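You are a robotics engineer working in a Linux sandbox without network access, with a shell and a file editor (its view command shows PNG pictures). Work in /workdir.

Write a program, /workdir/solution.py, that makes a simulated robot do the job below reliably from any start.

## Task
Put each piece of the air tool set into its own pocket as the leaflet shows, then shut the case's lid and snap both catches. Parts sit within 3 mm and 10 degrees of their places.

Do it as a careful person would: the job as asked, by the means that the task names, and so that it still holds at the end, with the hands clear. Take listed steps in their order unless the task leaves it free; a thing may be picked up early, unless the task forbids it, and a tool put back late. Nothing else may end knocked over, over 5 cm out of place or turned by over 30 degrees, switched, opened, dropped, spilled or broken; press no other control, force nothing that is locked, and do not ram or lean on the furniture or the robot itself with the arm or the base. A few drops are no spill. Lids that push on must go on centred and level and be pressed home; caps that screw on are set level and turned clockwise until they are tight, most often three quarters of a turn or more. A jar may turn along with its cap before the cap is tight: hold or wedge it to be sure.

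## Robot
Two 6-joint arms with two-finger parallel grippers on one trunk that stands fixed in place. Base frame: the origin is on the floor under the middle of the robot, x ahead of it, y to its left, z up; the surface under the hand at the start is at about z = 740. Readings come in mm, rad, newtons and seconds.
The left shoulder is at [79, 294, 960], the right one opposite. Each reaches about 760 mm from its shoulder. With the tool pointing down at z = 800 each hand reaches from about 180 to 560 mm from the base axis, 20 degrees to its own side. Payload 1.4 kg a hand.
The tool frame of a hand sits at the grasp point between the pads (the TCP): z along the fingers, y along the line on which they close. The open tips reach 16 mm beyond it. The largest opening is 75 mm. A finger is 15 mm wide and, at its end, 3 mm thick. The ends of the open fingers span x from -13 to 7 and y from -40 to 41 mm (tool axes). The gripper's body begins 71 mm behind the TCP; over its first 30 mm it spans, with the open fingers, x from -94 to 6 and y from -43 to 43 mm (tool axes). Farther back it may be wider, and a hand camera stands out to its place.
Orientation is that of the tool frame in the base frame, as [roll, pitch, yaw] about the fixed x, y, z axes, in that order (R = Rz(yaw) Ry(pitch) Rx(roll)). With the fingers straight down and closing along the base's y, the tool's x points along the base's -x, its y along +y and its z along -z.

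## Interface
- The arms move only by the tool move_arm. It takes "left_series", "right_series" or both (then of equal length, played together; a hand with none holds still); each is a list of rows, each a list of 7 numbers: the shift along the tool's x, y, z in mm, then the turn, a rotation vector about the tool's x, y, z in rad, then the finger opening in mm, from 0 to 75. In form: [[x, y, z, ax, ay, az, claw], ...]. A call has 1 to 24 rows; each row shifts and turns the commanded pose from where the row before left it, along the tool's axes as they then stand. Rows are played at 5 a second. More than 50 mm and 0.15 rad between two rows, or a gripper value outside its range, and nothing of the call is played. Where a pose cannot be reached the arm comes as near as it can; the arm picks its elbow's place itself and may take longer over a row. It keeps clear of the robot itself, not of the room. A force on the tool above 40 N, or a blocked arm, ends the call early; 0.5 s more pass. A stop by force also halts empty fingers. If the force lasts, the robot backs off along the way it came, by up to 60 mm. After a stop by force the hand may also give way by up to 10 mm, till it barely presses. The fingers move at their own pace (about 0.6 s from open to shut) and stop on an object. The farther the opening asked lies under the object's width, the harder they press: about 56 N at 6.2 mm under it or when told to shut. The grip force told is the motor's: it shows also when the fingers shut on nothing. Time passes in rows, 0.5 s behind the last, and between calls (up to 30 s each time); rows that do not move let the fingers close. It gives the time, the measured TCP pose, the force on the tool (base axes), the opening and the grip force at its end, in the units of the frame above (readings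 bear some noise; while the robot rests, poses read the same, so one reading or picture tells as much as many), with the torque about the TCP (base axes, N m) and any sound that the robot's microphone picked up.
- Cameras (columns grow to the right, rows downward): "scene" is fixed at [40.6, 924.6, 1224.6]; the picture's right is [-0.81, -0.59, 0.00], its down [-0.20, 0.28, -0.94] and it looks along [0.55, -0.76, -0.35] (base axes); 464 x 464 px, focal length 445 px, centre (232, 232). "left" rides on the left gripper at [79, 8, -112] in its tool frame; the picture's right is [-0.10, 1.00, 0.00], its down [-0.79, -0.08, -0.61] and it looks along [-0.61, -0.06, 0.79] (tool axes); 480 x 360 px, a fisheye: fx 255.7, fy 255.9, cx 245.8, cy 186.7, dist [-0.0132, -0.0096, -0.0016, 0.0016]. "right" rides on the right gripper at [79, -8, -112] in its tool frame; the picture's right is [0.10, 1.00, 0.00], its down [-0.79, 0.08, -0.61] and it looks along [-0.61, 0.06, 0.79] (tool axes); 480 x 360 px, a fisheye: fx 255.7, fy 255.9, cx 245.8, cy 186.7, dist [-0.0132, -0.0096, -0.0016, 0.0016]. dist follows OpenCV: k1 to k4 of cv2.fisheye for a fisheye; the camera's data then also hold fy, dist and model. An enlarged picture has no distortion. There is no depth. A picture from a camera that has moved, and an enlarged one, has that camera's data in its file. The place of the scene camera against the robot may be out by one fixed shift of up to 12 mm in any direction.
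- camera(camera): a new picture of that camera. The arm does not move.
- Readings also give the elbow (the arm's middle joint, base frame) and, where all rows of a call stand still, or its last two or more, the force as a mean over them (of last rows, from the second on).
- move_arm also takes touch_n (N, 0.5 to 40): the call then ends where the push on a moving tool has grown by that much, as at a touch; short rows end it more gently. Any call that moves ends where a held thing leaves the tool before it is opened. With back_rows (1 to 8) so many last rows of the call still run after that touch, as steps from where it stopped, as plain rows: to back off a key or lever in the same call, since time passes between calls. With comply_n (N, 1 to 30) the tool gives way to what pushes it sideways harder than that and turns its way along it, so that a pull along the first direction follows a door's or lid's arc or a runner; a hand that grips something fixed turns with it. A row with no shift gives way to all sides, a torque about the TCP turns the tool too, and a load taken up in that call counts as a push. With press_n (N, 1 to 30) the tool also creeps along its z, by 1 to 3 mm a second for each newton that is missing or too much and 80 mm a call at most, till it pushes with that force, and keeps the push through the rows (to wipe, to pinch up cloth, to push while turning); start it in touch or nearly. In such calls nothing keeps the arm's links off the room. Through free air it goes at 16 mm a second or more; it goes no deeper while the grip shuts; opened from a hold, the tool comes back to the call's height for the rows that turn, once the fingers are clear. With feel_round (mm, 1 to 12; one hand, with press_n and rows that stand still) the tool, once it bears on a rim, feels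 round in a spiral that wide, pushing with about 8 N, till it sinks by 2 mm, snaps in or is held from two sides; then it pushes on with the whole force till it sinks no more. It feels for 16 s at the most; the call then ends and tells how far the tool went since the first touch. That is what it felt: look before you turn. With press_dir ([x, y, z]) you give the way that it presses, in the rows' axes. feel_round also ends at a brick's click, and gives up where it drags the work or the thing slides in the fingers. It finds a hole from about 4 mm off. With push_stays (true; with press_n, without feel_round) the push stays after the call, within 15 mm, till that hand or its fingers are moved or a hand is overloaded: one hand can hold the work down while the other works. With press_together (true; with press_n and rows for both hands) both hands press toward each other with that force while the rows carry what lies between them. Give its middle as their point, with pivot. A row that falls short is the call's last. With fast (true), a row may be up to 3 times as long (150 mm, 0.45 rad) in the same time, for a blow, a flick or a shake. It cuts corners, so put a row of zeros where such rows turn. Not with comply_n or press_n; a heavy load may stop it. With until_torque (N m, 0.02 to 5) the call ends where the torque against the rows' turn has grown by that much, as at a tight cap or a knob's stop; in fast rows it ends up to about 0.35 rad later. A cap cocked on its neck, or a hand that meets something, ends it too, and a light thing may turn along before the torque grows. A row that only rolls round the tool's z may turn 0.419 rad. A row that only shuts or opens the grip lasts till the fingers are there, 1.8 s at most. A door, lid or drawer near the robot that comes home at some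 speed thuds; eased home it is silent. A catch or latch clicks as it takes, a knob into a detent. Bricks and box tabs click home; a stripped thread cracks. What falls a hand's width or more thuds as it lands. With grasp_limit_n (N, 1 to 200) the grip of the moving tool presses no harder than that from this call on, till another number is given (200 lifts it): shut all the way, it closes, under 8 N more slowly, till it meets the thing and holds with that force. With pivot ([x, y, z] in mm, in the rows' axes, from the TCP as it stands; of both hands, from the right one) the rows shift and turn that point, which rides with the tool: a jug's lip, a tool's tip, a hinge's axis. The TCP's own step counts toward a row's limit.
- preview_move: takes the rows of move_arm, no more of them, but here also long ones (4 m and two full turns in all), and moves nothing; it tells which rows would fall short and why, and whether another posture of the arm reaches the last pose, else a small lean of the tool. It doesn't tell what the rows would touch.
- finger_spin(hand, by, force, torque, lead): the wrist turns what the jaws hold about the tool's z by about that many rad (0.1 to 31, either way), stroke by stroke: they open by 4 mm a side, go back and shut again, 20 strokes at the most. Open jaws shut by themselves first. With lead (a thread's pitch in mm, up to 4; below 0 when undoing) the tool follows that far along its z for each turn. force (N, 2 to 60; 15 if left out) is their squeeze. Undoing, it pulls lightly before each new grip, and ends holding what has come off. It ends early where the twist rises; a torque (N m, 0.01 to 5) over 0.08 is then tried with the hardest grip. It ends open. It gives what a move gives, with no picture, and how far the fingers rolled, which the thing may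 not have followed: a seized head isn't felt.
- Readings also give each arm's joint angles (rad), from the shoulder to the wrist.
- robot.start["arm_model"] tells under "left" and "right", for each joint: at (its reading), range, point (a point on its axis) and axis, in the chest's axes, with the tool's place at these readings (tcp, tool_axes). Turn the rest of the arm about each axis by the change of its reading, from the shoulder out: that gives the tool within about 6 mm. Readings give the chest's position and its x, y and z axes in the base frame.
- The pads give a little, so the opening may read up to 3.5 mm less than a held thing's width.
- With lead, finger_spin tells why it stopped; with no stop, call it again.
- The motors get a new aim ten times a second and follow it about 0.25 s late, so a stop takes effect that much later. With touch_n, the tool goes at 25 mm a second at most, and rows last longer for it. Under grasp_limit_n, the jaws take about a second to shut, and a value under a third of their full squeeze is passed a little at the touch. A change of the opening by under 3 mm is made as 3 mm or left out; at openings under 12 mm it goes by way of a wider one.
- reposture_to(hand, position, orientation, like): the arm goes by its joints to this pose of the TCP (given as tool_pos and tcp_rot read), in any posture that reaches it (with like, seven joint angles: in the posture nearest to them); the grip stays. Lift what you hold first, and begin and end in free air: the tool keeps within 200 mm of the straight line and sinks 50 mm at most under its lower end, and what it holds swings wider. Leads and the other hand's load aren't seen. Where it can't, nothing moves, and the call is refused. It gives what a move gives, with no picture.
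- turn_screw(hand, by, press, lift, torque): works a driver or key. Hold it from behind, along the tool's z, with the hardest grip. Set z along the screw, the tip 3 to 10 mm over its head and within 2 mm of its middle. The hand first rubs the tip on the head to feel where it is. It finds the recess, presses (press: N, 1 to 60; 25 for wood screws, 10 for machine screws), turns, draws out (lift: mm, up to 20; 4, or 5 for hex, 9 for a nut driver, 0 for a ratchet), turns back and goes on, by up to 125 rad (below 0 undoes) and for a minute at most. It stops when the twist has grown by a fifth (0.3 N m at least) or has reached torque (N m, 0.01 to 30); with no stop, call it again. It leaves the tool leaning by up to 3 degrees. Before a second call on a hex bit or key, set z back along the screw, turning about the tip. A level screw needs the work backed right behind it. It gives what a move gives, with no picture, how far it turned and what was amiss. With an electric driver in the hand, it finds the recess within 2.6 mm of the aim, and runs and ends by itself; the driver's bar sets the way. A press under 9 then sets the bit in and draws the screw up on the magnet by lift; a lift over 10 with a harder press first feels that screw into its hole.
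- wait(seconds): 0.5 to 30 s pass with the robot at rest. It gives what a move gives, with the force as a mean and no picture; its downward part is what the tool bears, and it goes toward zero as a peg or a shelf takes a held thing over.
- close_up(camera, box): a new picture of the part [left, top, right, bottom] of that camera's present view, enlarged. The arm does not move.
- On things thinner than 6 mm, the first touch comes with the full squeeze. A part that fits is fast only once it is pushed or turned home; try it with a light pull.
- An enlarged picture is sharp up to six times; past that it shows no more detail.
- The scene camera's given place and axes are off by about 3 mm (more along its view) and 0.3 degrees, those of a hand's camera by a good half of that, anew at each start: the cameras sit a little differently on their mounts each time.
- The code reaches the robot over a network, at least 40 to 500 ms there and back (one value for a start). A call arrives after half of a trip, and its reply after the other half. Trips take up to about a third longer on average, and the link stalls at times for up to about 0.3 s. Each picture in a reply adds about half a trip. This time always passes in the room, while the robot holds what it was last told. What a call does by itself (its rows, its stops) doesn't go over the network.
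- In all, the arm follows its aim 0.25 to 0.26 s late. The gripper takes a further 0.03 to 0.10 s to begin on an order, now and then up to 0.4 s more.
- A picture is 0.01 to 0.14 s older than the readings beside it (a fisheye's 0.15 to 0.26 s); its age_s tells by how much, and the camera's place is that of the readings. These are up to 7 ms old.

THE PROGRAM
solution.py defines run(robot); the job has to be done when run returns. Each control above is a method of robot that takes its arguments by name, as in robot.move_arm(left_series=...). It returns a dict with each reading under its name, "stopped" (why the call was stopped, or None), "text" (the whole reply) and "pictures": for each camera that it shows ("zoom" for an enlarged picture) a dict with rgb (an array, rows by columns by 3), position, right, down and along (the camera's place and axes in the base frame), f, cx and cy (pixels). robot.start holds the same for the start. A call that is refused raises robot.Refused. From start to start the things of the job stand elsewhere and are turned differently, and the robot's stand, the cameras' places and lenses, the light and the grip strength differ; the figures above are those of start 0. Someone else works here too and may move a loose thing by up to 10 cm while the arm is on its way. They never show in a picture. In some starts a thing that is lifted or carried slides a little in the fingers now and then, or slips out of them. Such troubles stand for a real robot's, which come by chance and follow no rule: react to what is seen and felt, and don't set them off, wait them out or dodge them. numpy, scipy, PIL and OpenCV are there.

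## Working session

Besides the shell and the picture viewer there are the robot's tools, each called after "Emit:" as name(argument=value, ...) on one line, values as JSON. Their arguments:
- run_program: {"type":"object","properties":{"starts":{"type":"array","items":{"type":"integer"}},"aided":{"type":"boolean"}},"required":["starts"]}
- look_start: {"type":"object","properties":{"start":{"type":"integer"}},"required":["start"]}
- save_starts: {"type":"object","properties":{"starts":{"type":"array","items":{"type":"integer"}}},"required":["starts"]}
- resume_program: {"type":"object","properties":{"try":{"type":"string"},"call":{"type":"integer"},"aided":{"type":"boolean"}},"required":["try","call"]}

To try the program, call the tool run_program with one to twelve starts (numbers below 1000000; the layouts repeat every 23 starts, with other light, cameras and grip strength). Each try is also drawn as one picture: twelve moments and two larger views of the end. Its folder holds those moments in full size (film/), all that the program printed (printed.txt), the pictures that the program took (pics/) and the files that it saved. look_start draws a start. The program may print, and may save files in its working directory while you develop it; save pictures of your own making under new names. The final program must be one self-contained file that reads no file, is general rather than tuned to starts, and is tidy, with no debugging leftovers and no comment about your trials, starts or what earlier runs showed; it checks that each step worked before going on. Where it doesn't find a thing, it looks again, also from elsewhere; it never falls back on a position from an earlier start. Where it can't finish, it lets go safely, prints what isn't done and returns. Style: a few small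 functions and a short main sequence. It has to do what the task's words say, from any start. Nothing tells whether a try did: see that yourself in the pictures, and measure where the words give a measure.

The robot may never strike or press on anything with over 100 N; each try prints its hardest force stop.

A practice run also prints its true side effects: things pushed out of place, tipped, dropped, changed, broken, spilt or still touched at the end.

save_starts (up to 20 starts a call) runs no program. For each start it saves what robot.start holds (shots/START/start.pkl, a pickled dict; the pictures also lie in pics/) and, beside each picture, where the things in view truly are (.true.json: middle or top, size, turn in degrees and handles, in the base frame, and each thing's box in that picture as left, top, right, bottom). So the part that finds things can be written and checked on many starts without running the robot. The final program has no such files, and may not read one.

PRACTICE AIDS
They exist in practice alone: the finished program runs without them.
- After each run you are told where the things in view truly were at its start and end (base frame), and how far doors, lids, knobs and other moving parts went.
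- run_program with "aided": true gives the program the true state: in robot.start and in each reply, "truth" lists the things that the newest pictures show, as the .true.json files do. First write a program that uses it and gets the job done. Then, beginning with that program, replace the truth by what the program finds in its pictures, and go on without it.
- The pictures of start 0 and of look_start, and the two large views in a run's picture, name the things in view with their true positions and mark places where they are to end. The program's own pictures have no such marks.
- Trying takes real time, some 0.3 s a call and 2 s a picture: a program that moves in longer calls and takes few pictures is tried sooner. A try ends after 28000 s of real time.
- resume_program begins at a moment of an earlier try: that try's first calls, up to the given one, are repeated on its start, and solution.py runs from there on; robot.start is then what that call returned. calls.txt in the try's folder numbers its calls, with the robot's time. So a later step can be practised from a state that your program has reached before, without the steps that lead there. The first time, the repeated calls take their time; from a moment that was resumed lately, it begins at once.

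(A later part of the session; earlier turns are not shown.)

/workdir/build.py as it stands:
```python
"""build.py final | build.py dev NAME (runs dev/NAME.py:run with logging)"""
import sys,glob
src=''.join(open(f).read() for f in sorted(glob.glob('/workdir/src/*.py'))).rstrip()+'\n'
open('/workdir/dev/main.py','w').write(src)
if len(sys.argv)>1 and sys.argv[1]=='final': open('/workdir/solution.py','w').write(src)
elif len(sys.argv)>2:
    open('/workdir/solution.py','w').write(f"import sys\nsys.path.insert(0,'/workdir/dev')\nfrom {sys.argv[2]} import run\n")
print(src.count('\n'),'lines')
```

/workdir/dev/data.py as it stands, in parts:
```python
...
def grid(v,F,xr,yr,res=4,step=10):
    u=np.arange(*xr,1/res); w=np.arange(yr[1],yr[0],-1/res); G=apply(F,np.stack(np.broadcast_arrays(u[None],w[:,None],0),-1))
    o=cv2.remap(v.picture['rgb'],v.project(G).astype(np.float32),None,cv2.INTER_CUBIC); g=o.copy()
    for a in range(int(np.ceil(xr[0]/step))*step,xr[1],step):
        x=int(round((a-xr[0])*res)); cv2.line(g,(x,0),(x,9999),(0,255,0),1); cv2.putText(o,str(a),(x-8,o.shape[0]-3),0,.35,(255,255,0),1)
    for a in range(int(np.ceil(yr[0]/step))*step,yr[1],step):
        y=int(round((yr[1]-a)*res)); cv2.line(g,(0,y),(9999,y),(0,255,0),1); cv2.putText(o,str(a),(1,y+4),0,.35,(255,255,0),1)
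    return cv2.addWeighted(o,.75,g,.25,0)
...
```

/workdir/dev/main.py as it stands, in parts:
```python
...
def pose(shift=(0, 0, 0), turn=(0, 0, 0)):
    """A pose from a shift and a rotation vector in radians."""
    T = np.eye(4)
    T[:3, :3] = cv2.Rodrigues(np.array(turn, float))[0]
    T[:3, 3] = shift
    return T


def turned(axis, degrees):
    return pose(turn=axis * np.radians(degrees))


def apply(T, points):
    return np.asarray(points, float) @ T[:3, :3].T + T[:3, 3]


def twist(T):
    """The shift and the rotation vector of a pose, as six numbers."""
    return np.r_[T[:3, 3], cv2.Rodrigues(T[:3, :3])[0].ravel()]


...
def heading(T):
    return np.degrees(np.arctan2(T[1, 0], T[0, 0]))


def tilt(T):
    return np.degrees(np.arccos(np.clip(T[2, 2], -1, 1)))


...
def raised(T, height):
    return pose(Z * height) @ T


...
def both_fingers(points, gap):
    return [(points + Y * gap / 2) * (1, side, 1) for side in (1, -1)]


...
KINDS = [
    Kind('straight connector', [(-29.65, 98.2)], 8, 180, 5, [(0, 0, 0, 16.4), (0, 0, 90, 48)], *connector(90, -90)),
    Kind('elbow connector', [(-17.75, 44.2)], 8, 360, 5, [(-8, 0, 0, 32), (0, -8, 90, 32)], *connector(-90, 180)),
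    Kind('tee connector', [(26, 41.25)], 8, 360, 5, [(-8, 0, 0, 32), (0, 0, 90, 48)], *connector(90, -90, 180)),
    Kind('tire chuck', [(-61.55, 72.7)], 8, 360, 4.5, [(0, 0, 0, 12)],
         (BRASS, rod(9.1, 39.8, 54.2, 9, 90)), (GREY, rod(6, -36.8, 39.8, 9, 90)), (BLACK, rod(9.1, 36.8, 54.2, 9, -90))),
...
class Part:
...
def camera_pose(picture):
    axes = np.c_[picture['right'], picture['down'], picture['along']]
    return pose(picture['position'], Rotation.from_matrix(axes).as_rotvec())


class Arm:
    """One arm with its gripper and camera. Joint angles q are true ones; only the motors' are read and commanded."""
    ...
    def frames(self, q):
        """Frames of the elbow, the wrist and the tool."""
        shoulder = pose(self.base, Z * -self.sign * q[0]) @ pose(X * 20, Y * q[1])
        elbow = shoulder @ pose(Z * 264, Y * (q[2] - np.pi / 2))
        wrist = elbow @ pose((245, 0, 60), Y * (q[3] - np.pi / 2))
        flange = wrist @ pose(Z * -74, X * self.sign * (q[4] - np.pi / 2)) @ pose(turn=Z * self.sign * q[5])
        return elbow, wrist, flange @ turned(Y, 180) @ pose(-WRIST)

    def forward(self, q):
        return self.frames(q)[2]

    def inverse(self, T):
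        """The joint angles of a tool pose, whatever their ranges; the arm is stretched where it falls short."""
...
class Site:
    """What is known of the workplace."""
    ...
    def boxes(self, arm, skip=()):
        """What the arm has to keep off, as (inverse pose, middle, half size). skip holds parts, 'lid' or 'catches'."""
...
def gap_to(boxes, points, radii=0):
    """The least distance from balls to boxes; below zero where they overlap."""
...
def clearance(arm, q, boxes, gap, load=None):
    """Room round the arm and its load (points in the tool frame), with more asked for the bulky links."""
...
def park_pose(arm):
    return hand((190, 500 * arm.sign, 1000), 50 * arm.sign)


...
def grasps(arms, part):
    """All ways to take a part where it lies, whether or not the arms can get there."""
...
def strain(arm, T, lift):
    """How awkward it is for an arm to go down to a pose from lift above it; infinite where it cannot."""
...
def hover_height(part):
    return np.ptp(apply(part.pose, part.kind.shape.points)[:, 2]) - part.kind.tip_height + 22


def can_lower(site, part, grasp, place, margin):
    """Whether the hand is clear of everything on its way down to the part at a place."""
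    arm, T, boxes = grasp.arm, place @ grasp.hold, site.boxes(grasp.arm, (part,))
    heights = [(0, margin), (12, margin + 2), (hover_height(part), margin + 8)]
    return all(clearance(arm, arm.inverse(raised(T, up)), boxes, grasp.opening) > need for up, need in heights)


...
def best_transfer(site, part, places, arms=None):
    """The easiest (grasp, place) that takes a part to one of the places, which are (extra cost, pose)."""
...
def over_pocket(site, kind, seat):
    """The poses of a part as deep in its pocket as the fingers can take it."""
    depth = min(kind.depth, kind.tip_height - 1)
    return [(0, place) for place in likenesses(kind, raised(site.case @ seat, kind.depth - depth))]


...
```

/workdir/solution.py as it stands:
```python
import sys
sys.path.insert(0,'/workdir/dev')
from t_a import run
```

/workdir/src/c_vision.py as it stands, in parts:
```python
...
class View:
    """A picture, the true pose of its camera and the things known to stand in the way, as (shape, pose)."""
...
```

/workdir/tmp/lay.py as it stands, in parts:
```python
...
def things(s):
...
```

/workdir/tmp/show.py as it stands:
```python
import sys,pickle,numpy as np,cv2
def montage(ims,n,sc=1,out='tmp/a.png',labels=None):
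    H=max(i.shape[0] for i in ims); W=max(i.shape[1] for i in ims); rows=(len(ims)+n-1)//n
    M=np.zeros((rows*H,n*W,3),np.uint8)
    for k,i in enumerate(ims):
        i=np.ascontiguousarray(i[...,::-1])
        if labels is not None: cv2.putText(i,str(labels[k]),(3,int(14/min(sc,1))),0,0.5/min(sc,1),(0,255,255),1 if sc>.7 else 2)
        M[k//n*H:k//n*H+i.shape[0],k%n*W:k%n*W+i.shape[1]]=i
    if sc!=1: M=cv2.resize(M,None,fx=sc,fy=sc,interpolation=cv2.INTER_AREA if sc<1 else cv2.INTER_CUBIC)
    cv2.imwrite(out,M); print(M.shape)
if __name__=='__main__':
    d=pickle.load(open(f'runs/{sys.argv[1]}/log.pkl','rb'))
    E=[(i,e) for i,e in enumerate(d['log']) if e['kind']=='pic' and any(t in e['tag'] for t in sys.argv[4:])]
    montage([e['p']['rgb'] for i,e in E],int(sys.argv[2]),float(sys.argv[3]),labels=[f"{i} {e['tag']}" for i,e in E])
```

View /workdir/tmp/a.png

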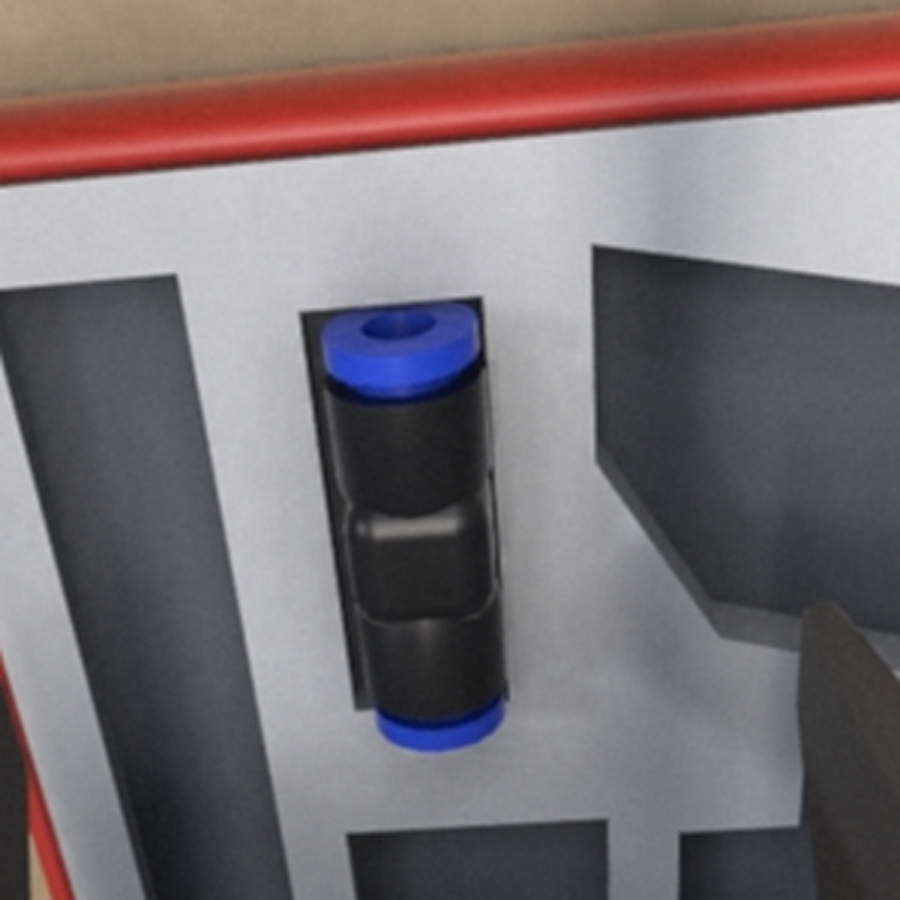

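View /workdir/runs/014_start0/film.png

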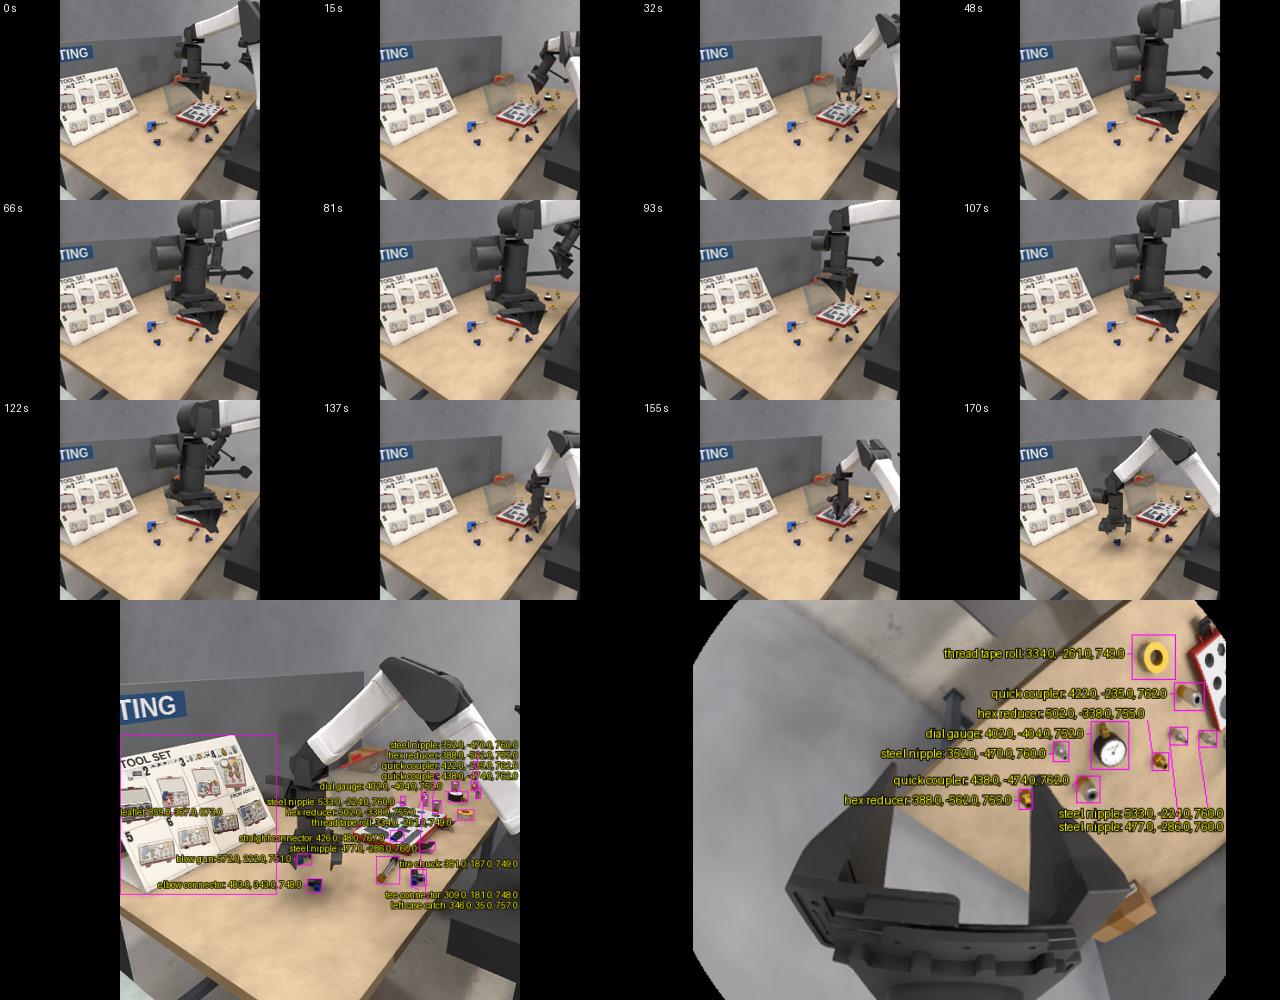

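```bash
cd /workdir; cat tmp/lay.py tmp/lay2.py; python3 tmp/lay2.py | cut -c1-260
```

```text
import json,sys,glob,numpy as np,cv2,pickle
def things(s):
    th={}
    for f in glob.glob(f'shots/{s}/pics/*.true.json'):
        for t in json.load(open(f))['things']:
            th[(t['name'],tuple(t['centre']))]=t
    th=list(th.values())
    if not any(t['name']=='air tool case' for t in th):
        c=([t for t in th if 'catch' in t['name']]+[dict(name='left',centre=[0,0,0],axis=None)])[0]
        th.append(dict(name='air tool case',centre=[c['centre'][0]+106,c['centre'][1]+(-85 if 'left' in c['name'] else 85),752],size=[284,193,24],yaw=-90,foot_top_z=[0,0],ax=c['axis']))
    return th
if __name__=='__main__':
    ims=[]
    for s in list(range(24)):
        im=np.full((700,1400,3),255,np.uint8)
        P=lambda x,y:(int(700-y),int(850-x))
        th=things(s)
        for t in th:
            if 'size' not in t: 
                cv2.circle(im,P(*t['centre'][:2]),10,(0,0,0),-1); continue
            c=np.array(t['centre'][:2]); a=np.radians(t['yaw']); R=np.array([[np.cos(a),-np.sin(a)],[np.sin(a),np.cos(a)]])
            pts=[P(*(c+R@(np.array(k)*t['size'][:2])/2)) for k in((1,1),(1,-1),(-1,-1),(-1,1))]
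            cv2.polylines(im,[np.array(pts)],True,(0,0,255),3)
            cv2.putText(im,t['name'][:5],P(c[0]+15,c[1]),0,1.3,(0,0,0),3)
        case=[t for t in th if t['name']=='air tool case'][0]
        d=pickle.load(open(f'shots/{s}/start.pkl','rb'))
        print(s,len(th),case['centre'],case['yaw'],case.get('ax'),d['pictures']['scene']['position'],d['pictures']['scene']['f'],d['pictures']['left']['f'])
        for y in(300,-300): cv2.circle(im,P(60+100,y),10,(255,0,0),-1)
        cv2.putText(im,str(s),(20,60),0,2,(255,0,0),3); cv2.rectangle(im,(0,0),(1399,699),(0,0,0),2)
        ims.append(cv2.resize(im,None,fx=.25,fy=.25,interpolation=cv2.INTER_AREA))
    cv2.imwrite('tmp/a.png',np.vstack([np.hstack(ims[i:i+4]) for i in range(0,24,4)]))
import sys; sys.path.insert(0,'tmp')
from lay import *
for s in range(23):
    th=things(s); case=[t for t in th if t['name']=='air tool case'][0]; c=case['centre']
    print(s,c[:2],' '.join(f"{t['name'].split()[0][:3] if t['name'].split()[0] not in('steel','quick','hex','dial','thread','blow') else t['name'].split()[1][:3]}({t['centre'][0]:.0f},{t['centre'][1]:.0f}"+(f",{t['yaw']:.0f})" if t['name'].split()[0] not in('steel','quick','hex','thread') else ')') for t in sorted(th,key=lambda t:t['name']) if 'case' not in t['name'] and 'yaw' in t))
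0 [452.0, -50.0] gun(572,222,-126) gau(402,-404,-106) elb(483,343,121) red(502,-338) red(388,-562) cou(438,-474) cou(422,-235) nip(533,-224) nip(477,-286) nip(352,-470) str(313,79,123) tee(309,181,-68) tap(334,-261) tir(381,187,-83)
1 [502.0, 50.0] gun(652,335,128) gau(663,-10,-78) elb(446,402,-1) red(561,-404) red(346,-238) cou(625,-122) cou(622,-395) nip(605,-195) nip(354,47) nip(373,-100) str(492,334,-88) tee(652,494,-143) tap(521,-217) tir(369,268,-107)
2 [452.0, 50.0] gun(603,461,141) gau(568,-377,159) elb(485,242,23) red(484,-181) red(633,-204) cou(380,-245) cou(299,-193) nip(711,31) nip(394,-154) nip(327,-139) str(374,312,-39) tee(297,154,-61) tap(324,-355) tir(466,396,-103)
3 [452.0, 0.0] gun(587,433,73) gau(532,-502,69) elb(343,274,-101) red(295,-235) red(515,-302) cou(561,-339) cou(598,-196) nip(614,-84) nip(307,-481) nip(433,-281) str(314,140,-168) tee(464,368,-61) tap(599,-269) tir(404,255,-105)
4 [501.0, -50.0] gun(560,228,49) gau(601,-367,155) elb(481,391,-119) red(535,-239) red(431,-521) cou(482,-496) cou(509,-326) nip(767,-345) nip(337,-252) nip(663,-253) str(369,204,-79) tee(352,88,-48) tap(470,-383) tir(456,168,-94)
5 [452.0, 0.0] gun(647,233,99) gau(627,-111,-26) elb(406,306,134) red(356,-283) red(319,-231) cou(602,-297) cou(367,-187) nip(461,-334) nip(490,-192) nip(438,-378) str(361,374,82) tee(412,381,-97) tap(410,-495) tir(499,287,-119)
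6 [402.0, 50.0] gun(536,332,-91) gau(515,-217,17) elb(490,530,-7) red(612,-108) red(574,-395) cou(393,-267) cou(513,-296) nip(247,104) nip(451,-215) nip(515,-120) str(433,304,123) tee(462,446,-54) tap(312,-278) tir(305,332,-122)
7 [402.0, 50.0] gun(596,259,-42) gau(557,-164,158) elb(397,231,105) red(360,-255) red(247,-77) cou(353,-208) cou(275,-323) nip(457,-152) nip(263,51) nip(414,-355) str(270,466,91) tee(467,344,5) tap(492,-371) tir(308,339,-135)
8 [452.0, 50.0] gun(553,285,-152) gau(602,-365,98) elb(322,234,53) red(294,104) red(324,-266) cou(320,-94) cou(379,-305) nip(677,-172) nip(309,-378) nip(525,-333) str(334,446,26) tee(415,540,18) tap(408,-191) tir(417,337,-137)
9 [502.0, 0.0] gun(590,301,148) gau(710,-276,-50) elb(405,404,-158) red(574,-504) red(732,-97) cou(466,-351) cou(451,-440) nip(363,-273) nip(486,-226) nip(414,-228) str(361,100,122) tee(417,210,82) tap(546,-421) tir(484,282,-83)
10 [451.0, -50.0] gun(638,146,136) gau(387,-420,45) elb(403,445,-150) red(706,-418) red(569,-308) cou(520,-273) cou(306,-413) nip(531,-545) nip(288,20) nip(528,-385) str(524,256,29) tee(355,308,-14) tap(347,-320) tir(365,178,-103)
11 [452.0, 100.0] gun(520,327,168) gau(377,-158,82) elb(296,170,25) red(688,-173) red(599,-143) cou(315,-336) cou(296,-40) nip(508,-276) nip(400,-102) nip(301,4) str(501,489,93) tee(578,561,114) tap(632,29) tir(348,350,-64)
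12 [451.0, -50.0] gun(511,217,-151) gau(742,-122,82) elb(626,128,31) red(497,-315) red(384,-294) cou(422,-435) cou(507,-263) nip(307,-352) nip(651,-386) nip(625,-280) str(681,43,-22) tee(480,339,11) tap(342,-504) tir(385,225,-103)
13 [106, -85] gun(700,273,144) gau(469,-226,-9) elb(531,306,-85) red(612,-200) red(433,-460) cou(448,-357) cou(553,-248) nip(578,-356) nip(718,-228) nip(701,-374) str(476,365,33) tee(574,215,45) tap(623,-481) tir(441,254,-129)
14 [452.0, 50.0] gun(579,314,63) gau(639,-84,-153) elb(530,457,-12) red(295,128) red(539,-292) cou(477,-158) cou(649,-208) nip(787,-264) nip(505,-355) nip(338,-183) str(428,256,-38) tee(435,422,59) tap(412,-430) tir(310,354,-95)
15 [452.0, 50.0] gun(503,297,2) gau(608,-124,177) elb(293,181,-115) red(428,-174) red(375,-156) cou(693,-180) cou(322,-196) nip(453,-305) nip(362,-244) nip(508,-357) str(462,380,155) tee(580,384,-62) tap(552,-255) tir(363,357,-89)
16 [402.0, -50.0] gun(447,197,-3) gau(460,-558,124) elb(550,-98,-101) red(405,-248) red(471,-296) cou(368,-403) cou(255,-507) nip(260,-189) nip(243,-343) nip(460,-468) str(262,162,177) tee(634,265,165) tap(312,-264) tir(310,255,-83)
17 [402.0, 0.0] gun(532,232,96) gau(513,-433,55) elb(334,199,26) red(251,-60) red(276,-434) cou(518,-281) cou(336,-228) nip(324,-298) nip(299,-186) nip(405,-393) str(260,56,18) tee(276,378,-81) tap(601,-117) tir(392,330,-72)
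18 [502.0, -50.0] gun(640,198,160) gau(477,-320,169) elb(394,336,-91) red(350,-141) red(692,-203) cou(569,-427) cou(441,-439) nip(413,-250) nip(363,-379) nip(666,-341) str(414,156,141) tee(487,140,-8) tap(699,-529) tir(433,249,-115)
19 [552.0, 0.0] gun(671,312,-102) gau(727,-107,-19) elb(526,299,-150) red(421,12) red(482,-290) cou(428,-299) cou(492,-426) nip(419,-175) nip(676,-189) nip(580,-365) str(567,374,86) tee(442,203,-112) tap(599,-257) tir(465,335,-99)
20 [452.0, -50.0] gun(552,285,-11) gau(325,-298,-125) elb(573,147,176) red(565,-533) red(582,-391) cou(649,-18) cou(475,-256) nip(417,-397) nip(404,-261) nip(407,-339) str(333,134,-20) tee(379,298,24) tap(510,-396) tir(428,178,-99)
21 [501.0, -100.0] gun(627,319,39) gau(564,-380,11) elb(421,289,-1) red(348,-230) red(669,-199) cou(760,-381) cou(373,-450) nip(399,-339) nip(424,-414) nip(693,-323) str(690,82,96) tee(405,152,33) tap(502,-550) tir(494,192,-128)
22 [502.0, 100.0] gun(663,315,158) gau(501,-312,102) elb(448,491,33) red(332,-6) red(368,-238) cou(406,-107) cou(543,-226) nip(432,-227) nip(598,-149) nip(651,-228) str(622,466,75) tee(590,603,69) tap(664,-25) tir(523,381,-121)
```

```bash
cd /workdir; cat > tmp/t.py <<'E'
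import sys; sys.path[:0]=['dev','tmp']
from data import *; from lay import things
site,n=pickle.load(open('runs/014_start0/ck_cal.pkl','rb'))
th=[t for t in things(0) if 'yaw' in t]
print(site.case[:3,3],heading(site.case))
for p in site.loose:
    t=min(th,key=lambda t:norm(np.array(t['centre'])-p.middle)); print(p.kind.name,t['name'],round(heading(p.pose)),t['yaw'],round((heading(p.pose)-t['yaw'])%360),p.middle-t['centre'],t['tilt'])
for s in (13,):
    print(things(s)[-3:])
E
python3 tmp/t.py; grep -l "air tool case" shots/*/pics/*true.json | wc -l; grep -h -o '{"name": "[a-z ]*\(lid\|leaflet\)[^}]*}' -r shots runs/*/*.json 2>/dev/null | sort | uniq | head -40
```

```text
[449.7  -42.42 764.  ] 1.310464477088329
tape roll thread tape roll 0 45.0 315 [-0.91  3.1  -0.06] 0
dial gauge dial gauge -15 -106.0 91 [ 0.57  3.54 -1.09] 0
blow gun blow gun -35 -126.0 91 [-19.9   13.52   0.32] 0
hex reducer hex reducer 39 -112.0 151 [-0.75  5.54 -1.54] 0
hex reducer hex reducer 3 -29.0 32 [ 5.03  1.11 -1.62] 0
tee connector tee connector 24 -68.0 92 [-13.68   6.73  -1.8 ] 0
quick coupler quick coupler 0 79.0 281 [-3.28  3.77 -0.91] 0
quick coupler quick coupler 0 -139.0 139 [2.09 3.94 0.49] 0
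elbow connector elbow connector -147 121.0 92 [-18.5   10.45  -1.38] 0
straight connector straight connector 35 123.0 272 [-11.42   6.93  -0.42] 0
tire chuck tire chuck 12 -83.0 95 [-18.03  10.08  -0.08] 9
steel nipple steel nipple 25 174.0 211 [-5.68  4.86  0.21] 0
steel nipple steel nipple 39 -169.0 208 [ 5.95  2.72 -0.35] 0
steel nipple steel nipple 44 15.0 29 [-2.26  5.63 -0.26] 0
[{'name': 'elbow connector', 'centre': [531.0, 306.0, 748.0], 'size': [32.0, 32.0, 17.0], 'yaw': -85.0, 'tilt': 0, 'foot_top_z': [740.0, 757.0]}, {'name': 'straight connector', 'centre': [476.0, 365.0, 748.0], 'size': [48.0, 17.0, 17.0], 'yaw': 33.0, 'tilt': 0, 'foot_top_z': [740.0, 757.0], 'box': [185, 181, 204, 203]}, {'name': 'air tool case', 'centre': [106, -85, 752], 'size': [284, 193, 24], 'yaw': -90, 'foot_top_z': [0, 0], 'ax': None}]
51
```

```bash
cd /workdir; cat > tmp/t.py <<'E'
import sys; sys.path[:0]=['dev','tmp']
from lay import things
for s in range(23):
    print(s,[(t['name'][:4],t['tilt']) for t in things(s) if t.get('tilt')],[(t['name'],t['centre'],t.get('size')) for t in things(s) if 'leaf' in t['name'] or 'lid' in t['name']])
E
python3 tmp/t.py; python3 - <<'E'
import pickle,glob
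for f in glob.glob('/workdir/runs/013*/truth.pkl'):
    t=pickle.load(open(f,'rb')); print(f,type(t)); 
    for x in (t if isinstance(t,list) else t.values()): 
        if 'lid' in str(x.get('name')) or 'leaf' in str(x.get('name')) or 'case' in str(x.get('name')): print(x)
E
```

```text
0 [('tire', 9)] []
1 [('tire', 9)] []
2 [('tire', 9)] []
3 [('tire', 9)] []
4 [('tire', 9)] []
5 [('tire', 9)] []
6 [('tire', 9)] []
7 [('tire', 9)] []
8 [('tire', 9)] []
9 [('tire', 9)] []
10 [('tire', 9)] []
11 [('tire', 9)] []
12 [('tire', 9)] []
13 [('tire', 9)] []
14 [('tire', 9)] []
15 [('tire', 9)] []
16 [('tire', 9)] []
17 [('tire', 9)] []
18 [('tire', 9)] []
19 [('tire', 9)] []
20 [('tire', 9)] []
21 [('tire', 9)] []
22 [('tire', 9)] []
/workdir/runs/013_start12/truth.pkl <class 'dict'>
{'name': 'left case catch', 'centre': [346.0, 35.0, 757.0], 'handles': [[335.0, 35.0, 763.0]], 'moves': 'turns', 'axis': [0.0, -1.0, 0.0], 'pivot': [360.0, 35.0, 749.0], 'now': 60.0, 'shut_open': [0.0, 60.0]}
{'name': 'air tool case', 'centre': [451.0, -50.0, 752.0], 'size': [284.0, 193.0, 24.0], 'yaw': -90.0, 'tilt': 0, 'foot_top_z': [740.0, 764.0]}
{'name': 'leaflet', 'centre': [846.0, 234.0, 873.0], 'size': [420.0, 193.0, 265.0], 'yaw': -85.0, 'tilt': 0, 'foot_top_z': [740.0, 1005.0]}
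{'name': 'right case catch', 'centre': [346.0, -135.0, 757.0], 'handles': [[335.0, -135.0, 763.0]], 'moves': 'turns', 'axis': [0.0, -1.0, 0.0], 'pivot': [359.0, -135.0, 749.0], 'now': 60.0, 'shut_open': [0.0, 60.0]}
{'name': 'clear case lid', 'centre': [600.0, -50.0, 843.0], 'handles': [[618.0, -50.0, 939.0]], 'moves': 'turns', 'axis': [0.0, 1.0, 0.0], 'pivot': [545.0, -50.0, 764.0], 'now': 108.0, 'shut_open': [0.0, 108.0]}
/workdir/runs/013_start16/truth.pkl <class 'dict'>
{'name': 'left case catch', 'centre': [296.0, 35.0, 757.0], 'handles': [[285.0, 35.0, 763.0]], 'moves': 'turns', 'axis': [0.0, -1.0, 0.0], 'pivot': [310.0, 35.0, 749.0], 'now': 60.0, 'shut_open': [0.0, 60.0]}
{'name': 'right case catch', 'centre': [296.0, -135.0, 757.0], 'handles': [[285.0, -135.0, 763.0]], 'moves': 'turns', 'axis': [0.0, -1.0, 0.0], 'pivot': [310.0, -135.0, 749.0], 'now': 60.0, 'shut_open': [0.0, 60.0]}
{'name': 'clear case lid', 'centre': [550.0, -50.0, 843.0], 'handles': [[568.0, -50.0, 939.0]], 'moves': 'turns', 'axis': [0.0, 1.0, 0.0], 'pivot': [495.0, -50.0, 764.0], 'now': 108.0, 'shut_open': [0.0, 108.0]}
{'name': 'leaflet', 'centre': [811.0, 260.0, 873.0], 'size': [420.0, 193.0, 265.0], 'yaw': -92.0, 'tilt': 0, 'foot_top_z': [740.0, 1005.0]}
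{'name': 'air tool case', 'centre': [402.0, -50.0, 752.0], 'size': [284.0, 193.0, 24.0], 'yaw': -90.0, 'tilt': 0, 'foot_top_z': [740.0, 764.0]}
/workdir/runs/013_start19/truth.pkl <class 'dict'>
{'name': 'left case catch', 'centre': [446.0, 85.0, 757.0], 'handles': [[435.0, 85.0, 763.0]], 'moves': 'turns', 'axis': [0.0, -1.0, 0.0], 'pivot': [460.0, 85.0, 749.0], 'now': 60.0, 'shut_open': [0.0, 60.0]}
{'name': 'air tool case', 'centre': [552.0, 0.0, 752.0], 'size': [284.0, 193.0, 24.0], 'yaw': -90.0, 'tilt': 0, 'foot_top_z': [740.0, 764.0]}
{'name': 'clear case lid', 'centre': [700.0, 0.0, 843.0], 'handles': [[718.0, 0.0, 939.0]], 'moves': 'turns', 'axis': [0.0, 1.0, 0.0], 'pivot': [645.0, 0.0, 764.0], 'now': 108.0, 'shut_open': [0.0, 108.0]}
{'name': 'leaflet', 'centre': [908.0, 420.0, 873.0], 'size': [420.0, 193.0, 265.0], 'yaw': -81.0, 'tilt': 0, 'foot_top_z': [740.0, 1005.0]}
{'name': 'right case catch', 'centre': [446.0, -85.0, 757.0], 'handles': [[435.0, -85.0, 763.0]], 'moves': 'turns', 'axis': [0.0, -1.0, 0.0], 'pivot': [459.0, -85.0, 749.0], 'now': 60.0, 'shut_open': [0.0, 60.0]}
```

```bash
cd /workdir; cat > dev/offline.py <<'E'
import sys,pickle,time; sys.path[:0]=['/workdir/dev','/workdir/tmp']
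import os; os.chdir('/workdir')
from main import *; import main
from lay import things
np.set_printoptions(precision=1,suppress=True,linewidth=200)
class R: pass
def kind_of(name): return next(k for k in KINDS if k.name in name)
def make(s):
    r=R(); r.start=pickle.load(open(f'/workdir/shots/{s}/start.pkl','rb'))
    site=Site([Arm(r,x) for x in('left','right')]); th=things(s)
    c=[t for t in th if t['name']=='air tool case'][0]['centre'] if s!=13 else (552,0)
    site.case=pose((c[0]-1,c[1],764))
    for t in th:
        if 'yaw' in t and 'case' not in t['name']:
            k=kind_of(t['name']); T=turned(Z,t['yaw']+(90 if k.period!=60 else 30))
            T[:3,3]=np.r_[t['centre'][:2],740]-apply(T,k.shape.middle)*(1,1,0); site.loose.append(Part(k,T))
    for a in site.arms: a.motors=a.inverse(park_pose(a))
    return site
E
cat > tmp/t.py <<'E'
import sys; sys.path[:0]=['dev']
from offline import *
def pickable(site,part):
    gs=sorted(((g.cost+strain(g.arm,part.pose@g.hold,hover_height(part)),i,g) for i,g in enumerate(grasps(site.arms,part))))
    for c,_,g in gs:
        if c<np.inf and can_lower(site,part,g,part.pose,2): return round(c,1)
for s in range(23):
    site=make(s); out=[]
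    for kind in KINDS:
        for seat in kind.seats:
            site.lid=108
            plans=[(p,best_transfer(site,p,over_pocket(site,kind,seat))) for p in site.loose if p.kind is kind]
            good=[x for x in plans if x[1]]
            if good: p=good[0][0]
            else:
                p=plans[0][0]; res=[]
                for site.lid in (108,90,70,0): res.append(pickable(site,p))
                out.append(f"{kind.name[:5]}{(p.middle-site.case[:3,3])[:2].round().astype(int).tolist()}:{res}")
            site.loose.remove(p); p.pose=site.case@seat; site.packed.append(p)
    print(s,site.case[:2,3],*out,flush=True)
E
python3 build.py; time python3 tmp/t.py | sed 's/np.float64//g'
```

```text
1098 lines
0 [451. -50.] blow [121, 272]:[(2.0), None, (5.8), (3.4)]
1 [501.  50.] tee c[151, 444]:[(2.8), (2.8), (2.8), (2.8)] blow [151, 285]:[(2.8), (2.8), (2.8), (2.8)] dial [162, -60]:[None, None, None, None]
2 [451.  50.] blow [152, 411]:[(1.8), (1.8), (1.8), (1.8)] steel[260, -19]:[None, None, None, None]
3 [451.   0.] blow [136, 433]:[(1.5), (1.5), (1.5), (1.5)] steel[163, -84]:[None, None, None, (1.6)]
4 [500. -50.] blow [60, 278]:[(1.1), (1.1), (1.1), (1.1)] steel[267, -295]:[None, None, None, None]
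5 [451.   0.] elbow[-45, 306]:[(0.7), (0.7), (0.7), (0.7)] blow [196, 233]:[None, None, None, None] dial [176, -111]:[None, None, None, (2.4)]
6 [401.  50.] blow [135, 282]:[(1.1), (1.1), (1.1), (1.1)] hex r[211, -158]:[None, (2.1), (2.1), (2.1)]
7 [401.  50.] blow [195, 209]:[(1.7), (1.7), (1.7), (1.7)] dial [156, -214]:[(1.1), (1.1), (1.1), (1.1)]
8 [451.  50.] blow [102, 235]:[(0.9), None, (0.9), (0.9)] dial [151, -415]:[(1.5), (1.5), (1.5), (1.5)]
9 [501.   0.] strai[-140, 100]:[None, None, None, None] blow [89, 301]:[(0.9), (0.9), (0.9), (0.9)] hex r[231, -97]:[None, None, None, None]
10 [450. -50.] blow [188, 196]:[None, None, (1.6), (1.6)]
11 [451. 100.] tee c[127, 461]:[(1.7), (1.7), (1.7), (1.7)] blow [69, 227]:[(0.7), (2.4), (2.4), (0.7)] tape [181, -71]:[None, None, None, (4.5)]
12 [450. -50.] strai[231, 93]:[None, None, None, None] elbow[176, 178]:[None, (2.9), (2.9), (2.9)] blow [61, 267]:[(0.9), (0.9), (0.9), (0.9)] dial [292, -72]:[None, None, None, None]
13 [551.   0.] tee c[23, 215]:[(1.3), (1.3), (1.3), (1.3)] blow [149, 273]:[(3.0), (3.0), (3.0), (3.0)] steel[167, -228]:[None, None, None, None]
14 [451.  50.] blow [128, 264]:[(1.1), (1.1), (2.3), (1.1)] steel[336, -314]:[None, None, None, None] dial [188, -134]:[None, None, (3.8), (3.8)]
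15 [451.  50.] blow [52, 247]:[(0.6), (0.6), (0.6), (0.6)] dial [157, -174]:[(4.0), (4.2), (1.8), (1.8)]
16 [401. -50.] elbow[149, -48]:[None, None, None, (1.8)] tee c[233, 315]:[(1.6), (1.6), (1.6), (1.6)] blow [46, 247]:[(0.5), (0.5), (0.5), (0.5)]
17 [401.   0.] blow [131, 232]:[(1.2), (1.2), (1.2), (1.2)] tape [200, -117]:[None, (4.6), (1.9), (1.7)]
18 [501. -50.] blow [139, 248]:[(1.4), (1.4), (1.4), (1.4)] hex r[191, -153]:[None, None, (4.1), (4.1)]
19 [551.   0.] blow [120, 312]:[None, None, None, None] dial [176, -107]:[None, None, None, None]
20 [451. -50.] blow [101, 335]:[(0.7), (0.7), (0.7), (0.7)] quick[198, 32]:[None, None, None, None]
21 [ 500. -100.] strai[190, 182]:[None, None, None, None] blow [127, 419]:[(1.6), (1.6), (1.6), (1.6)] hex r[169, -99]:[None, None, None, None] quick[260, -281]:[None, None, None, None]
22 [501. 100.] blow [162, 215]:[(3.5), None, (1.6), (1.6)] steel[150, -328]:[(1.9), (1.9), (1.9), (1.9)] tape [163, -125]:[None, None, None, None] dial [0, -412]:[(0.9), (0.9), (0.9), (0.9)]
real	2m29.931s
user	2m29.575s
sys	0m0.417s
```

```bash
cd /workdir; python3 - <<'E'
import pickle,json
d=pickle.load(open('shots/0/start.pkl','rb'))
for j in d['arm_model']['left']['joints'] if 'joints' in d['arm_model']['left'] else [d['arm_model']['left']]: print(j)
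E
cat > tmp/t.py <<'E'
import sys; sys.path[:0]=['dev']
from offline import *
site=make(0); kind=KINDS[4]; part=[p for p in site.loose if p.kind is kind][0]; site.loose=[part]
place=over_pocket(site,kind,kind.seats[0])[0][1]
for g in grasps(site.arms[:1],part):
    T=place@g.hold; print(g.width,round(heading(T@turned(Z,180))),round(tilt(T))-180,round(strain(g.arm,part.pose@g.hold,40),1),round(strain(g.arm,T,40),1),[round(clearance(g.arm,g.arm.inverse(raised(T,u)),site.boxes(g.arm,(part,)),g.opening),1) for u in(0,12,37)])
E
python3 tmp/t.py | sed 's/np.float64//g'
```

```text
{'at': [0.30473, 0.26494, 0.0, 1.58999, 1.27898, 1.5605, 0.30456], 'range': [[-2.58309, 3.01942], [-1.53589, 2.05949], [0.0, 0.0], [0.03491, 3.05433], [-1.53589, 1.53589], [0.03491, 3.10669], [-2.05949, 2.05949]], 'point': [[60.0, 300.0, -40.9], [79.1, 294.0, 0.0], [79.1, 294.0, 0.0], [145.0, 273.2, 254.8], [385.4, 197.6, 243.7], [423.6, 185.6, 170.0], [386.1, 197.0, 134.4]], 'axis': [[0.0, 0.0, -1.0], [0.3001, 0.9539, 0.0], [0.0, 0.0, 0.0], [0.3001, 0.9539, 0.0], [0.3001, 0.9539, 0.0], [0.9539, -0.3001, 0.0076], [-0.0042, 0.0121, 0.9999]], 'slides': [False, False, False, False, False, False, False], 'tcp': [342.6, 195.5, 3.2], 'tool_axes': [[-1.0, 0.0002, -0.0042], [0.0002, 0.9999, -0.0121], [0.0042, -0.0121, -0.9999]]}
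13.6 90 -15 inf inf [(-3.4), (1.5), (16.3)]
13.6 90 -30 0.8 inf [(-4.7), (6.0), (28.0)]
13.6 90 -40 0.8 inf [(-4.8), (5.5), (26.6)]
13.6 90 -48 0.8 inf [(-2.9), (7.0), (27.6)]
13.6 -90 0 5.6 inf [(-1.9), (9.3), (24.4)]
13.6 -90 -15 inf 4.1 [(-5.4), (3.8), (21.5)]
13.6 -90 -30 inf 0.7 [(-4.4), (5.2), (25.3)]
13.6 -90 -15 2.0 inf [(-3.9), (6.7), (28.5)]
13.6 -90 -25 1.7 inf [(-2.7), (7.5), (28.5)]
```

```bash
cd /workdir; cat > tmp/t.py <<'E'
import sys; sys.path[:0]=['dev']
from offline import *
site=make(0); kind=KINDS[4]; part=[p for p in site.loose if p.kind is kind][0]; site.loose=[part]
place=over_pocket(site,kind,kind.seats[0])[0][1]
print(part.pose,place)
for g in grasps(site.arms[:1],part):
    T=place@g.hold; b=site.boxes(g.arm,(part,)); P=apply(T,np.vstack(both_fingers(FINGER_SKIN,g.opening)))
    print(T[:3,3],P[:,2].min(),[round(gap_to(tuple(x[i:i+1] for x in b),P),1) for i in range(len(b[0]))])
E
python3 tmp/t.py | sed 's/np.float64//g'
```

```text
[[  0.8   0.6   0.  593.8]
 [ -0.6   0.8   0.  207.4]
 [  0.    0.    1.  740. ]
 [  0.    0.    0.    1. ]] [[  1.    0.    0.  507.8]
 [  0.    1.    0.   14.2]
 [  0.    0.    1.  758. ]
 [  0.    0.    0.    1. ]]
[507.8   1.9 781.7] 765.0 [(25.0), 99.0, 99.0, 99.0, 99.0, 99.0, (1.0), (20.9), 99.0, 99.0, 99.0]
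[507.8  -0.5 781.2] 765.0 [(25.0), 99.0, 99.0, 99.0, 99.0, 99.0, (1.0), (18.7), (96.7), 99.0, 99.0]
[507.8  -1.8 780.3] 765.0 [(25.0), 99.0, 99.0, 99.0, 99.0, 99.0, (1.0), (16.5), (89.5), 99.0, 99.0]
[507.8  -2.6 779.2] 765.0 [(25.0), 99.0, 99.0, 99.0, 99.0, 99.0, (1.0), (14.5), (80.9), 99.0, 99.0]
[507.8   9.7 781. ] 765.0 [(25.0), 99.0, 99.0, 99.0, 99.0, 99.0, (1.0), (21.6), 99.0, 99.0, 99.0]
[507.8  12.5 781.7] 765.0 [(25.0), 99.0, 99.0, 99.0, 99.0, 99.0, (1.0), (20.9), (86.9), 99.0, 99.0]
[507.8  14.9 781.2] 765.0 [(25.0), 99.0, 99.0, 99.0, 99.0, 99.0, (1.0), (18.7), (77.9), 99.0, 99.0]
[507.8   6.8 782.1] 765.0 [(25.0), 99.0, 99.0, 99.0, 99.0, 99.0, (1.0), (14.0), 99.0, 99.0, 99.0]
[507.8   4.8 782.2] 765.0 [(25.0), 99.0, 99.0, 99.0, 99.0, 99.0, (1.0), (8.3), 99.0, 99.0, 99.0]
```

```bash
cd /workdir; cat > tmp/t.py <<'E'
import sys; sys.path[:0]=['dev']
from offline import *
site=make(0); kind=KINDS[4]; part=[p for p in site.loose if p.kind is kind][0]; site.loose=[part]
place=over_pocket(site,kind,kind.seats[0])[0][1]
for g in grasps(site.arms[:1],part):
    T=place@g.hold; b=site.boxes(g.arm,(part,)); q=g.arm.inverse(T); P=apply(T,PALM_SKIN)
    print(twist(inv(T)@g.arm.forward(q)),[round(gap_to(tuple(x[i:i+1] for x in b),P,4),1) for i in range(len(b[0]))],clearance(g.arm,q,b,g.opening))
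E
python3 tmp/t.py | sed 's/np.float64//g'
```

```text
[-8.5 14.1  4.5  0.   0.   0. ] [99.0, 99.0, 99.0, 99.0, 99.0, 99.0, (80.7), (16.7), (71.0), 99.0, 99.0] -3.3648185521452376
[-27.1  44.8  22.2   0.    0.    0. ] [(78.5), 99.0, 99.0, 99.0, 99.0, 99.0, (54.5), (13.9), (71.0), 99.0, 99.0] -4.6525244351599895
[-37.7  64.5  39.1   0.    0.    0. ] [(52.6), 99.0, 99.0, 99.0, 99.0, 99.0, (28.6), (11.1), (66.9), 99.0, 99.0] -4.771288805111112
[-44.3  79.6  55.    0.    0.    0. ] [(31.1), 99.0, 99.0, 99.0, 99.0, 99.0, (7.1), (8.5), (61.2), 99.0, 99.0] -2.887637906148484
[ 15.5 -20.7   2.9   0.    0.    0. ] [99.0, 99.0, 99.0, 99.0, 99.0, 99.0, (84.0), (17.7), (71.0), 99.0, 99.0] -1.9454397983652143
[0. 0. 0. 0. 0. 0.] [99.0, 99.0, 99.0, 99.0, 99.0, 99.0, (80.7), (16.7), (65.7), 99.0, 99.0] -5.428247879606445
[0. 0. 0. 0. 0. 0.] [(78.5), 99.0, 99.0, 99.0, 99.0, 99.0, (71.7), (13.9), (59.9), 99.0, 99.0] -4.441405898212608
[ 38.9 -49.2  15.5   0.    0.    0. ] [(81.9), 99.0, 99.0, 99.0, 99.0, 99.0, (57.9), (9.6), (71.0), 99.0, 99.0] -3.925520192094041
[ 53.4 -67.   29.    0.    0.    0. ] [(62.0), 99.0, 99.0, 99.0, 99.0, 99.0, (38.0), (3.5), (71.4), 99.0, 99.0] -2.7240793863308
```

```bash
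cd /workdir; cat > tmp/t.py <<'E'
import sys; sys.path[:0]=['dev']
from offline import *
site=make(0); kind=KINDS[4]; part=[p for p in site.loose if p.kind is kind][0]; site.loose=[part]
place=over_pocket(site,kind,kind.seats[0])[0][1]
for g in list(grasps(site.arms[:1],part))[5:7]:
    T=place@g.hold; b=site.boxes(g.arm,(part,)); q=g.arm.inverse(T); P=apply(T,PALM_SKIN)
    elbow,wrist,tool=g.arm.frames(q)
    links = np.vstack([apply(elbow, [(x, 0, 60) for x in range(40, 250, 40)]),
                       apply(wrist, [(0, -25, 0), (0, 25, 0), (0, 0, -40), (0, 0, -74), (40, 0, -74), (75, 0, -74)])])
    print(q,T[:3,3],links[6:],[round(gap_to(tuple(x[i:i+1] for x in b),links,48),1) for i in range(len(b[0]))])
E
python3 tmp/t.py | sed 's/np.float64//g'; ls runs/014_start0/film
```

```text
[ 0.6  1.2  0.6  1.1  1.4 -1. ] [507.8  12.5 781.7] [[ 485.4   -2.3 1026.9]
 [ 512.4   39.8 1026.9]
 [ 503.7   15.6  987.3]
 [ 507.8   13.   953.7]
 [ 541.1   -8.4  959.4]
 [ 570.3  -27.1  964.4]] [99.0, 99.0, 99.0, 99.0, 99.0, 99.0, 99.0, (-5.4), (0.9), 99.0, 99.0]
[ 0.5  1.   1.1  0.8  1.1 -1. ] [507.8  14.9 781.2] [[ 478.8   47.1 1018.6]
 [ 502.4   91.1 1018.6]
 [ 499.9   64.1  980. ]
 [ 507.8   59.9  947.2]
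 [ 541.8   41.7  957.8]
 [ 571.6   25.7  967. ]] [99.0, 99.0, 99.0, 99.0, 99.0, 99.0, 99.0, (-4.4), (21.5), 99.0, 99.0]
00_0s.png
01_15s.png
02_32s.png
03_48s.png
04_66s.png
05_81s.png
06_93s.png
07_107s.png
08_122s.png
09_137s.png
10_155s.png
11_170s.png
```

View /workdir/runs/014_start0/film/11_170s.png

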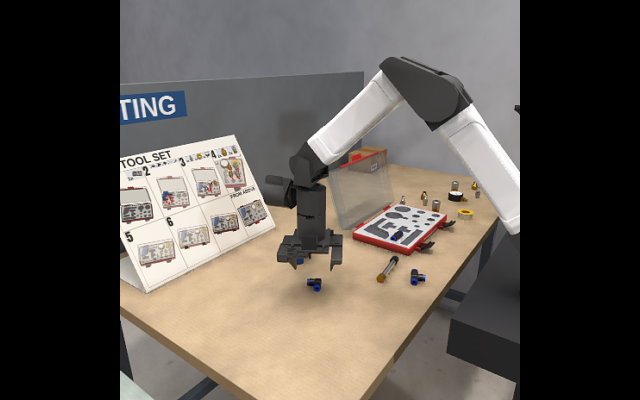

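```bash
cd /workdir; cat > tmp/t.py <<'E'
import sys; sys.path[:0]=['dev']
from offline import *
from data import grid
from show import montage
ims=[]
for s in (0,2,5,9,14,20):
    r=R(); r.start=pickle.load(open(f'/workdir/shots/{s}/start.pkl','rb')); p=r.start['pictures']['scene']; v=View(p,camera_pose(p))
    a=Arm(r,'left' if p['position'][1]>0 else 'right'); e,w,t=a.frames(a.q)
    F=w@turned(X,90); print(s,p['position'],apply(inv(w),v.eye))
    ims.append(grid(v,F,(-120,140),(-280,80),2,20))
montage(ims,3,1)
E
python3 tmp/t.py
```

```text
0 [  40.6  924.6 1224.6] [-549.41  589.93   21.35]
2 [ 114.9 1101.7 1085.3] [-258.58  801.56 -116.98]
5 [ 265.5 1434.9 1191.3] [-441.34 1148.14  -17.04]
9 [ 161.3  980.5 1121.4] [-419.77  682.31  -82.23]
14 [-138.2  920.1 1094.8] [-618.84  569.37 -152.59]
20 [ 206.3 1199.2 1251.9] [-799.25  775.28  -15.  ]
(1440, 1560, 3)
```

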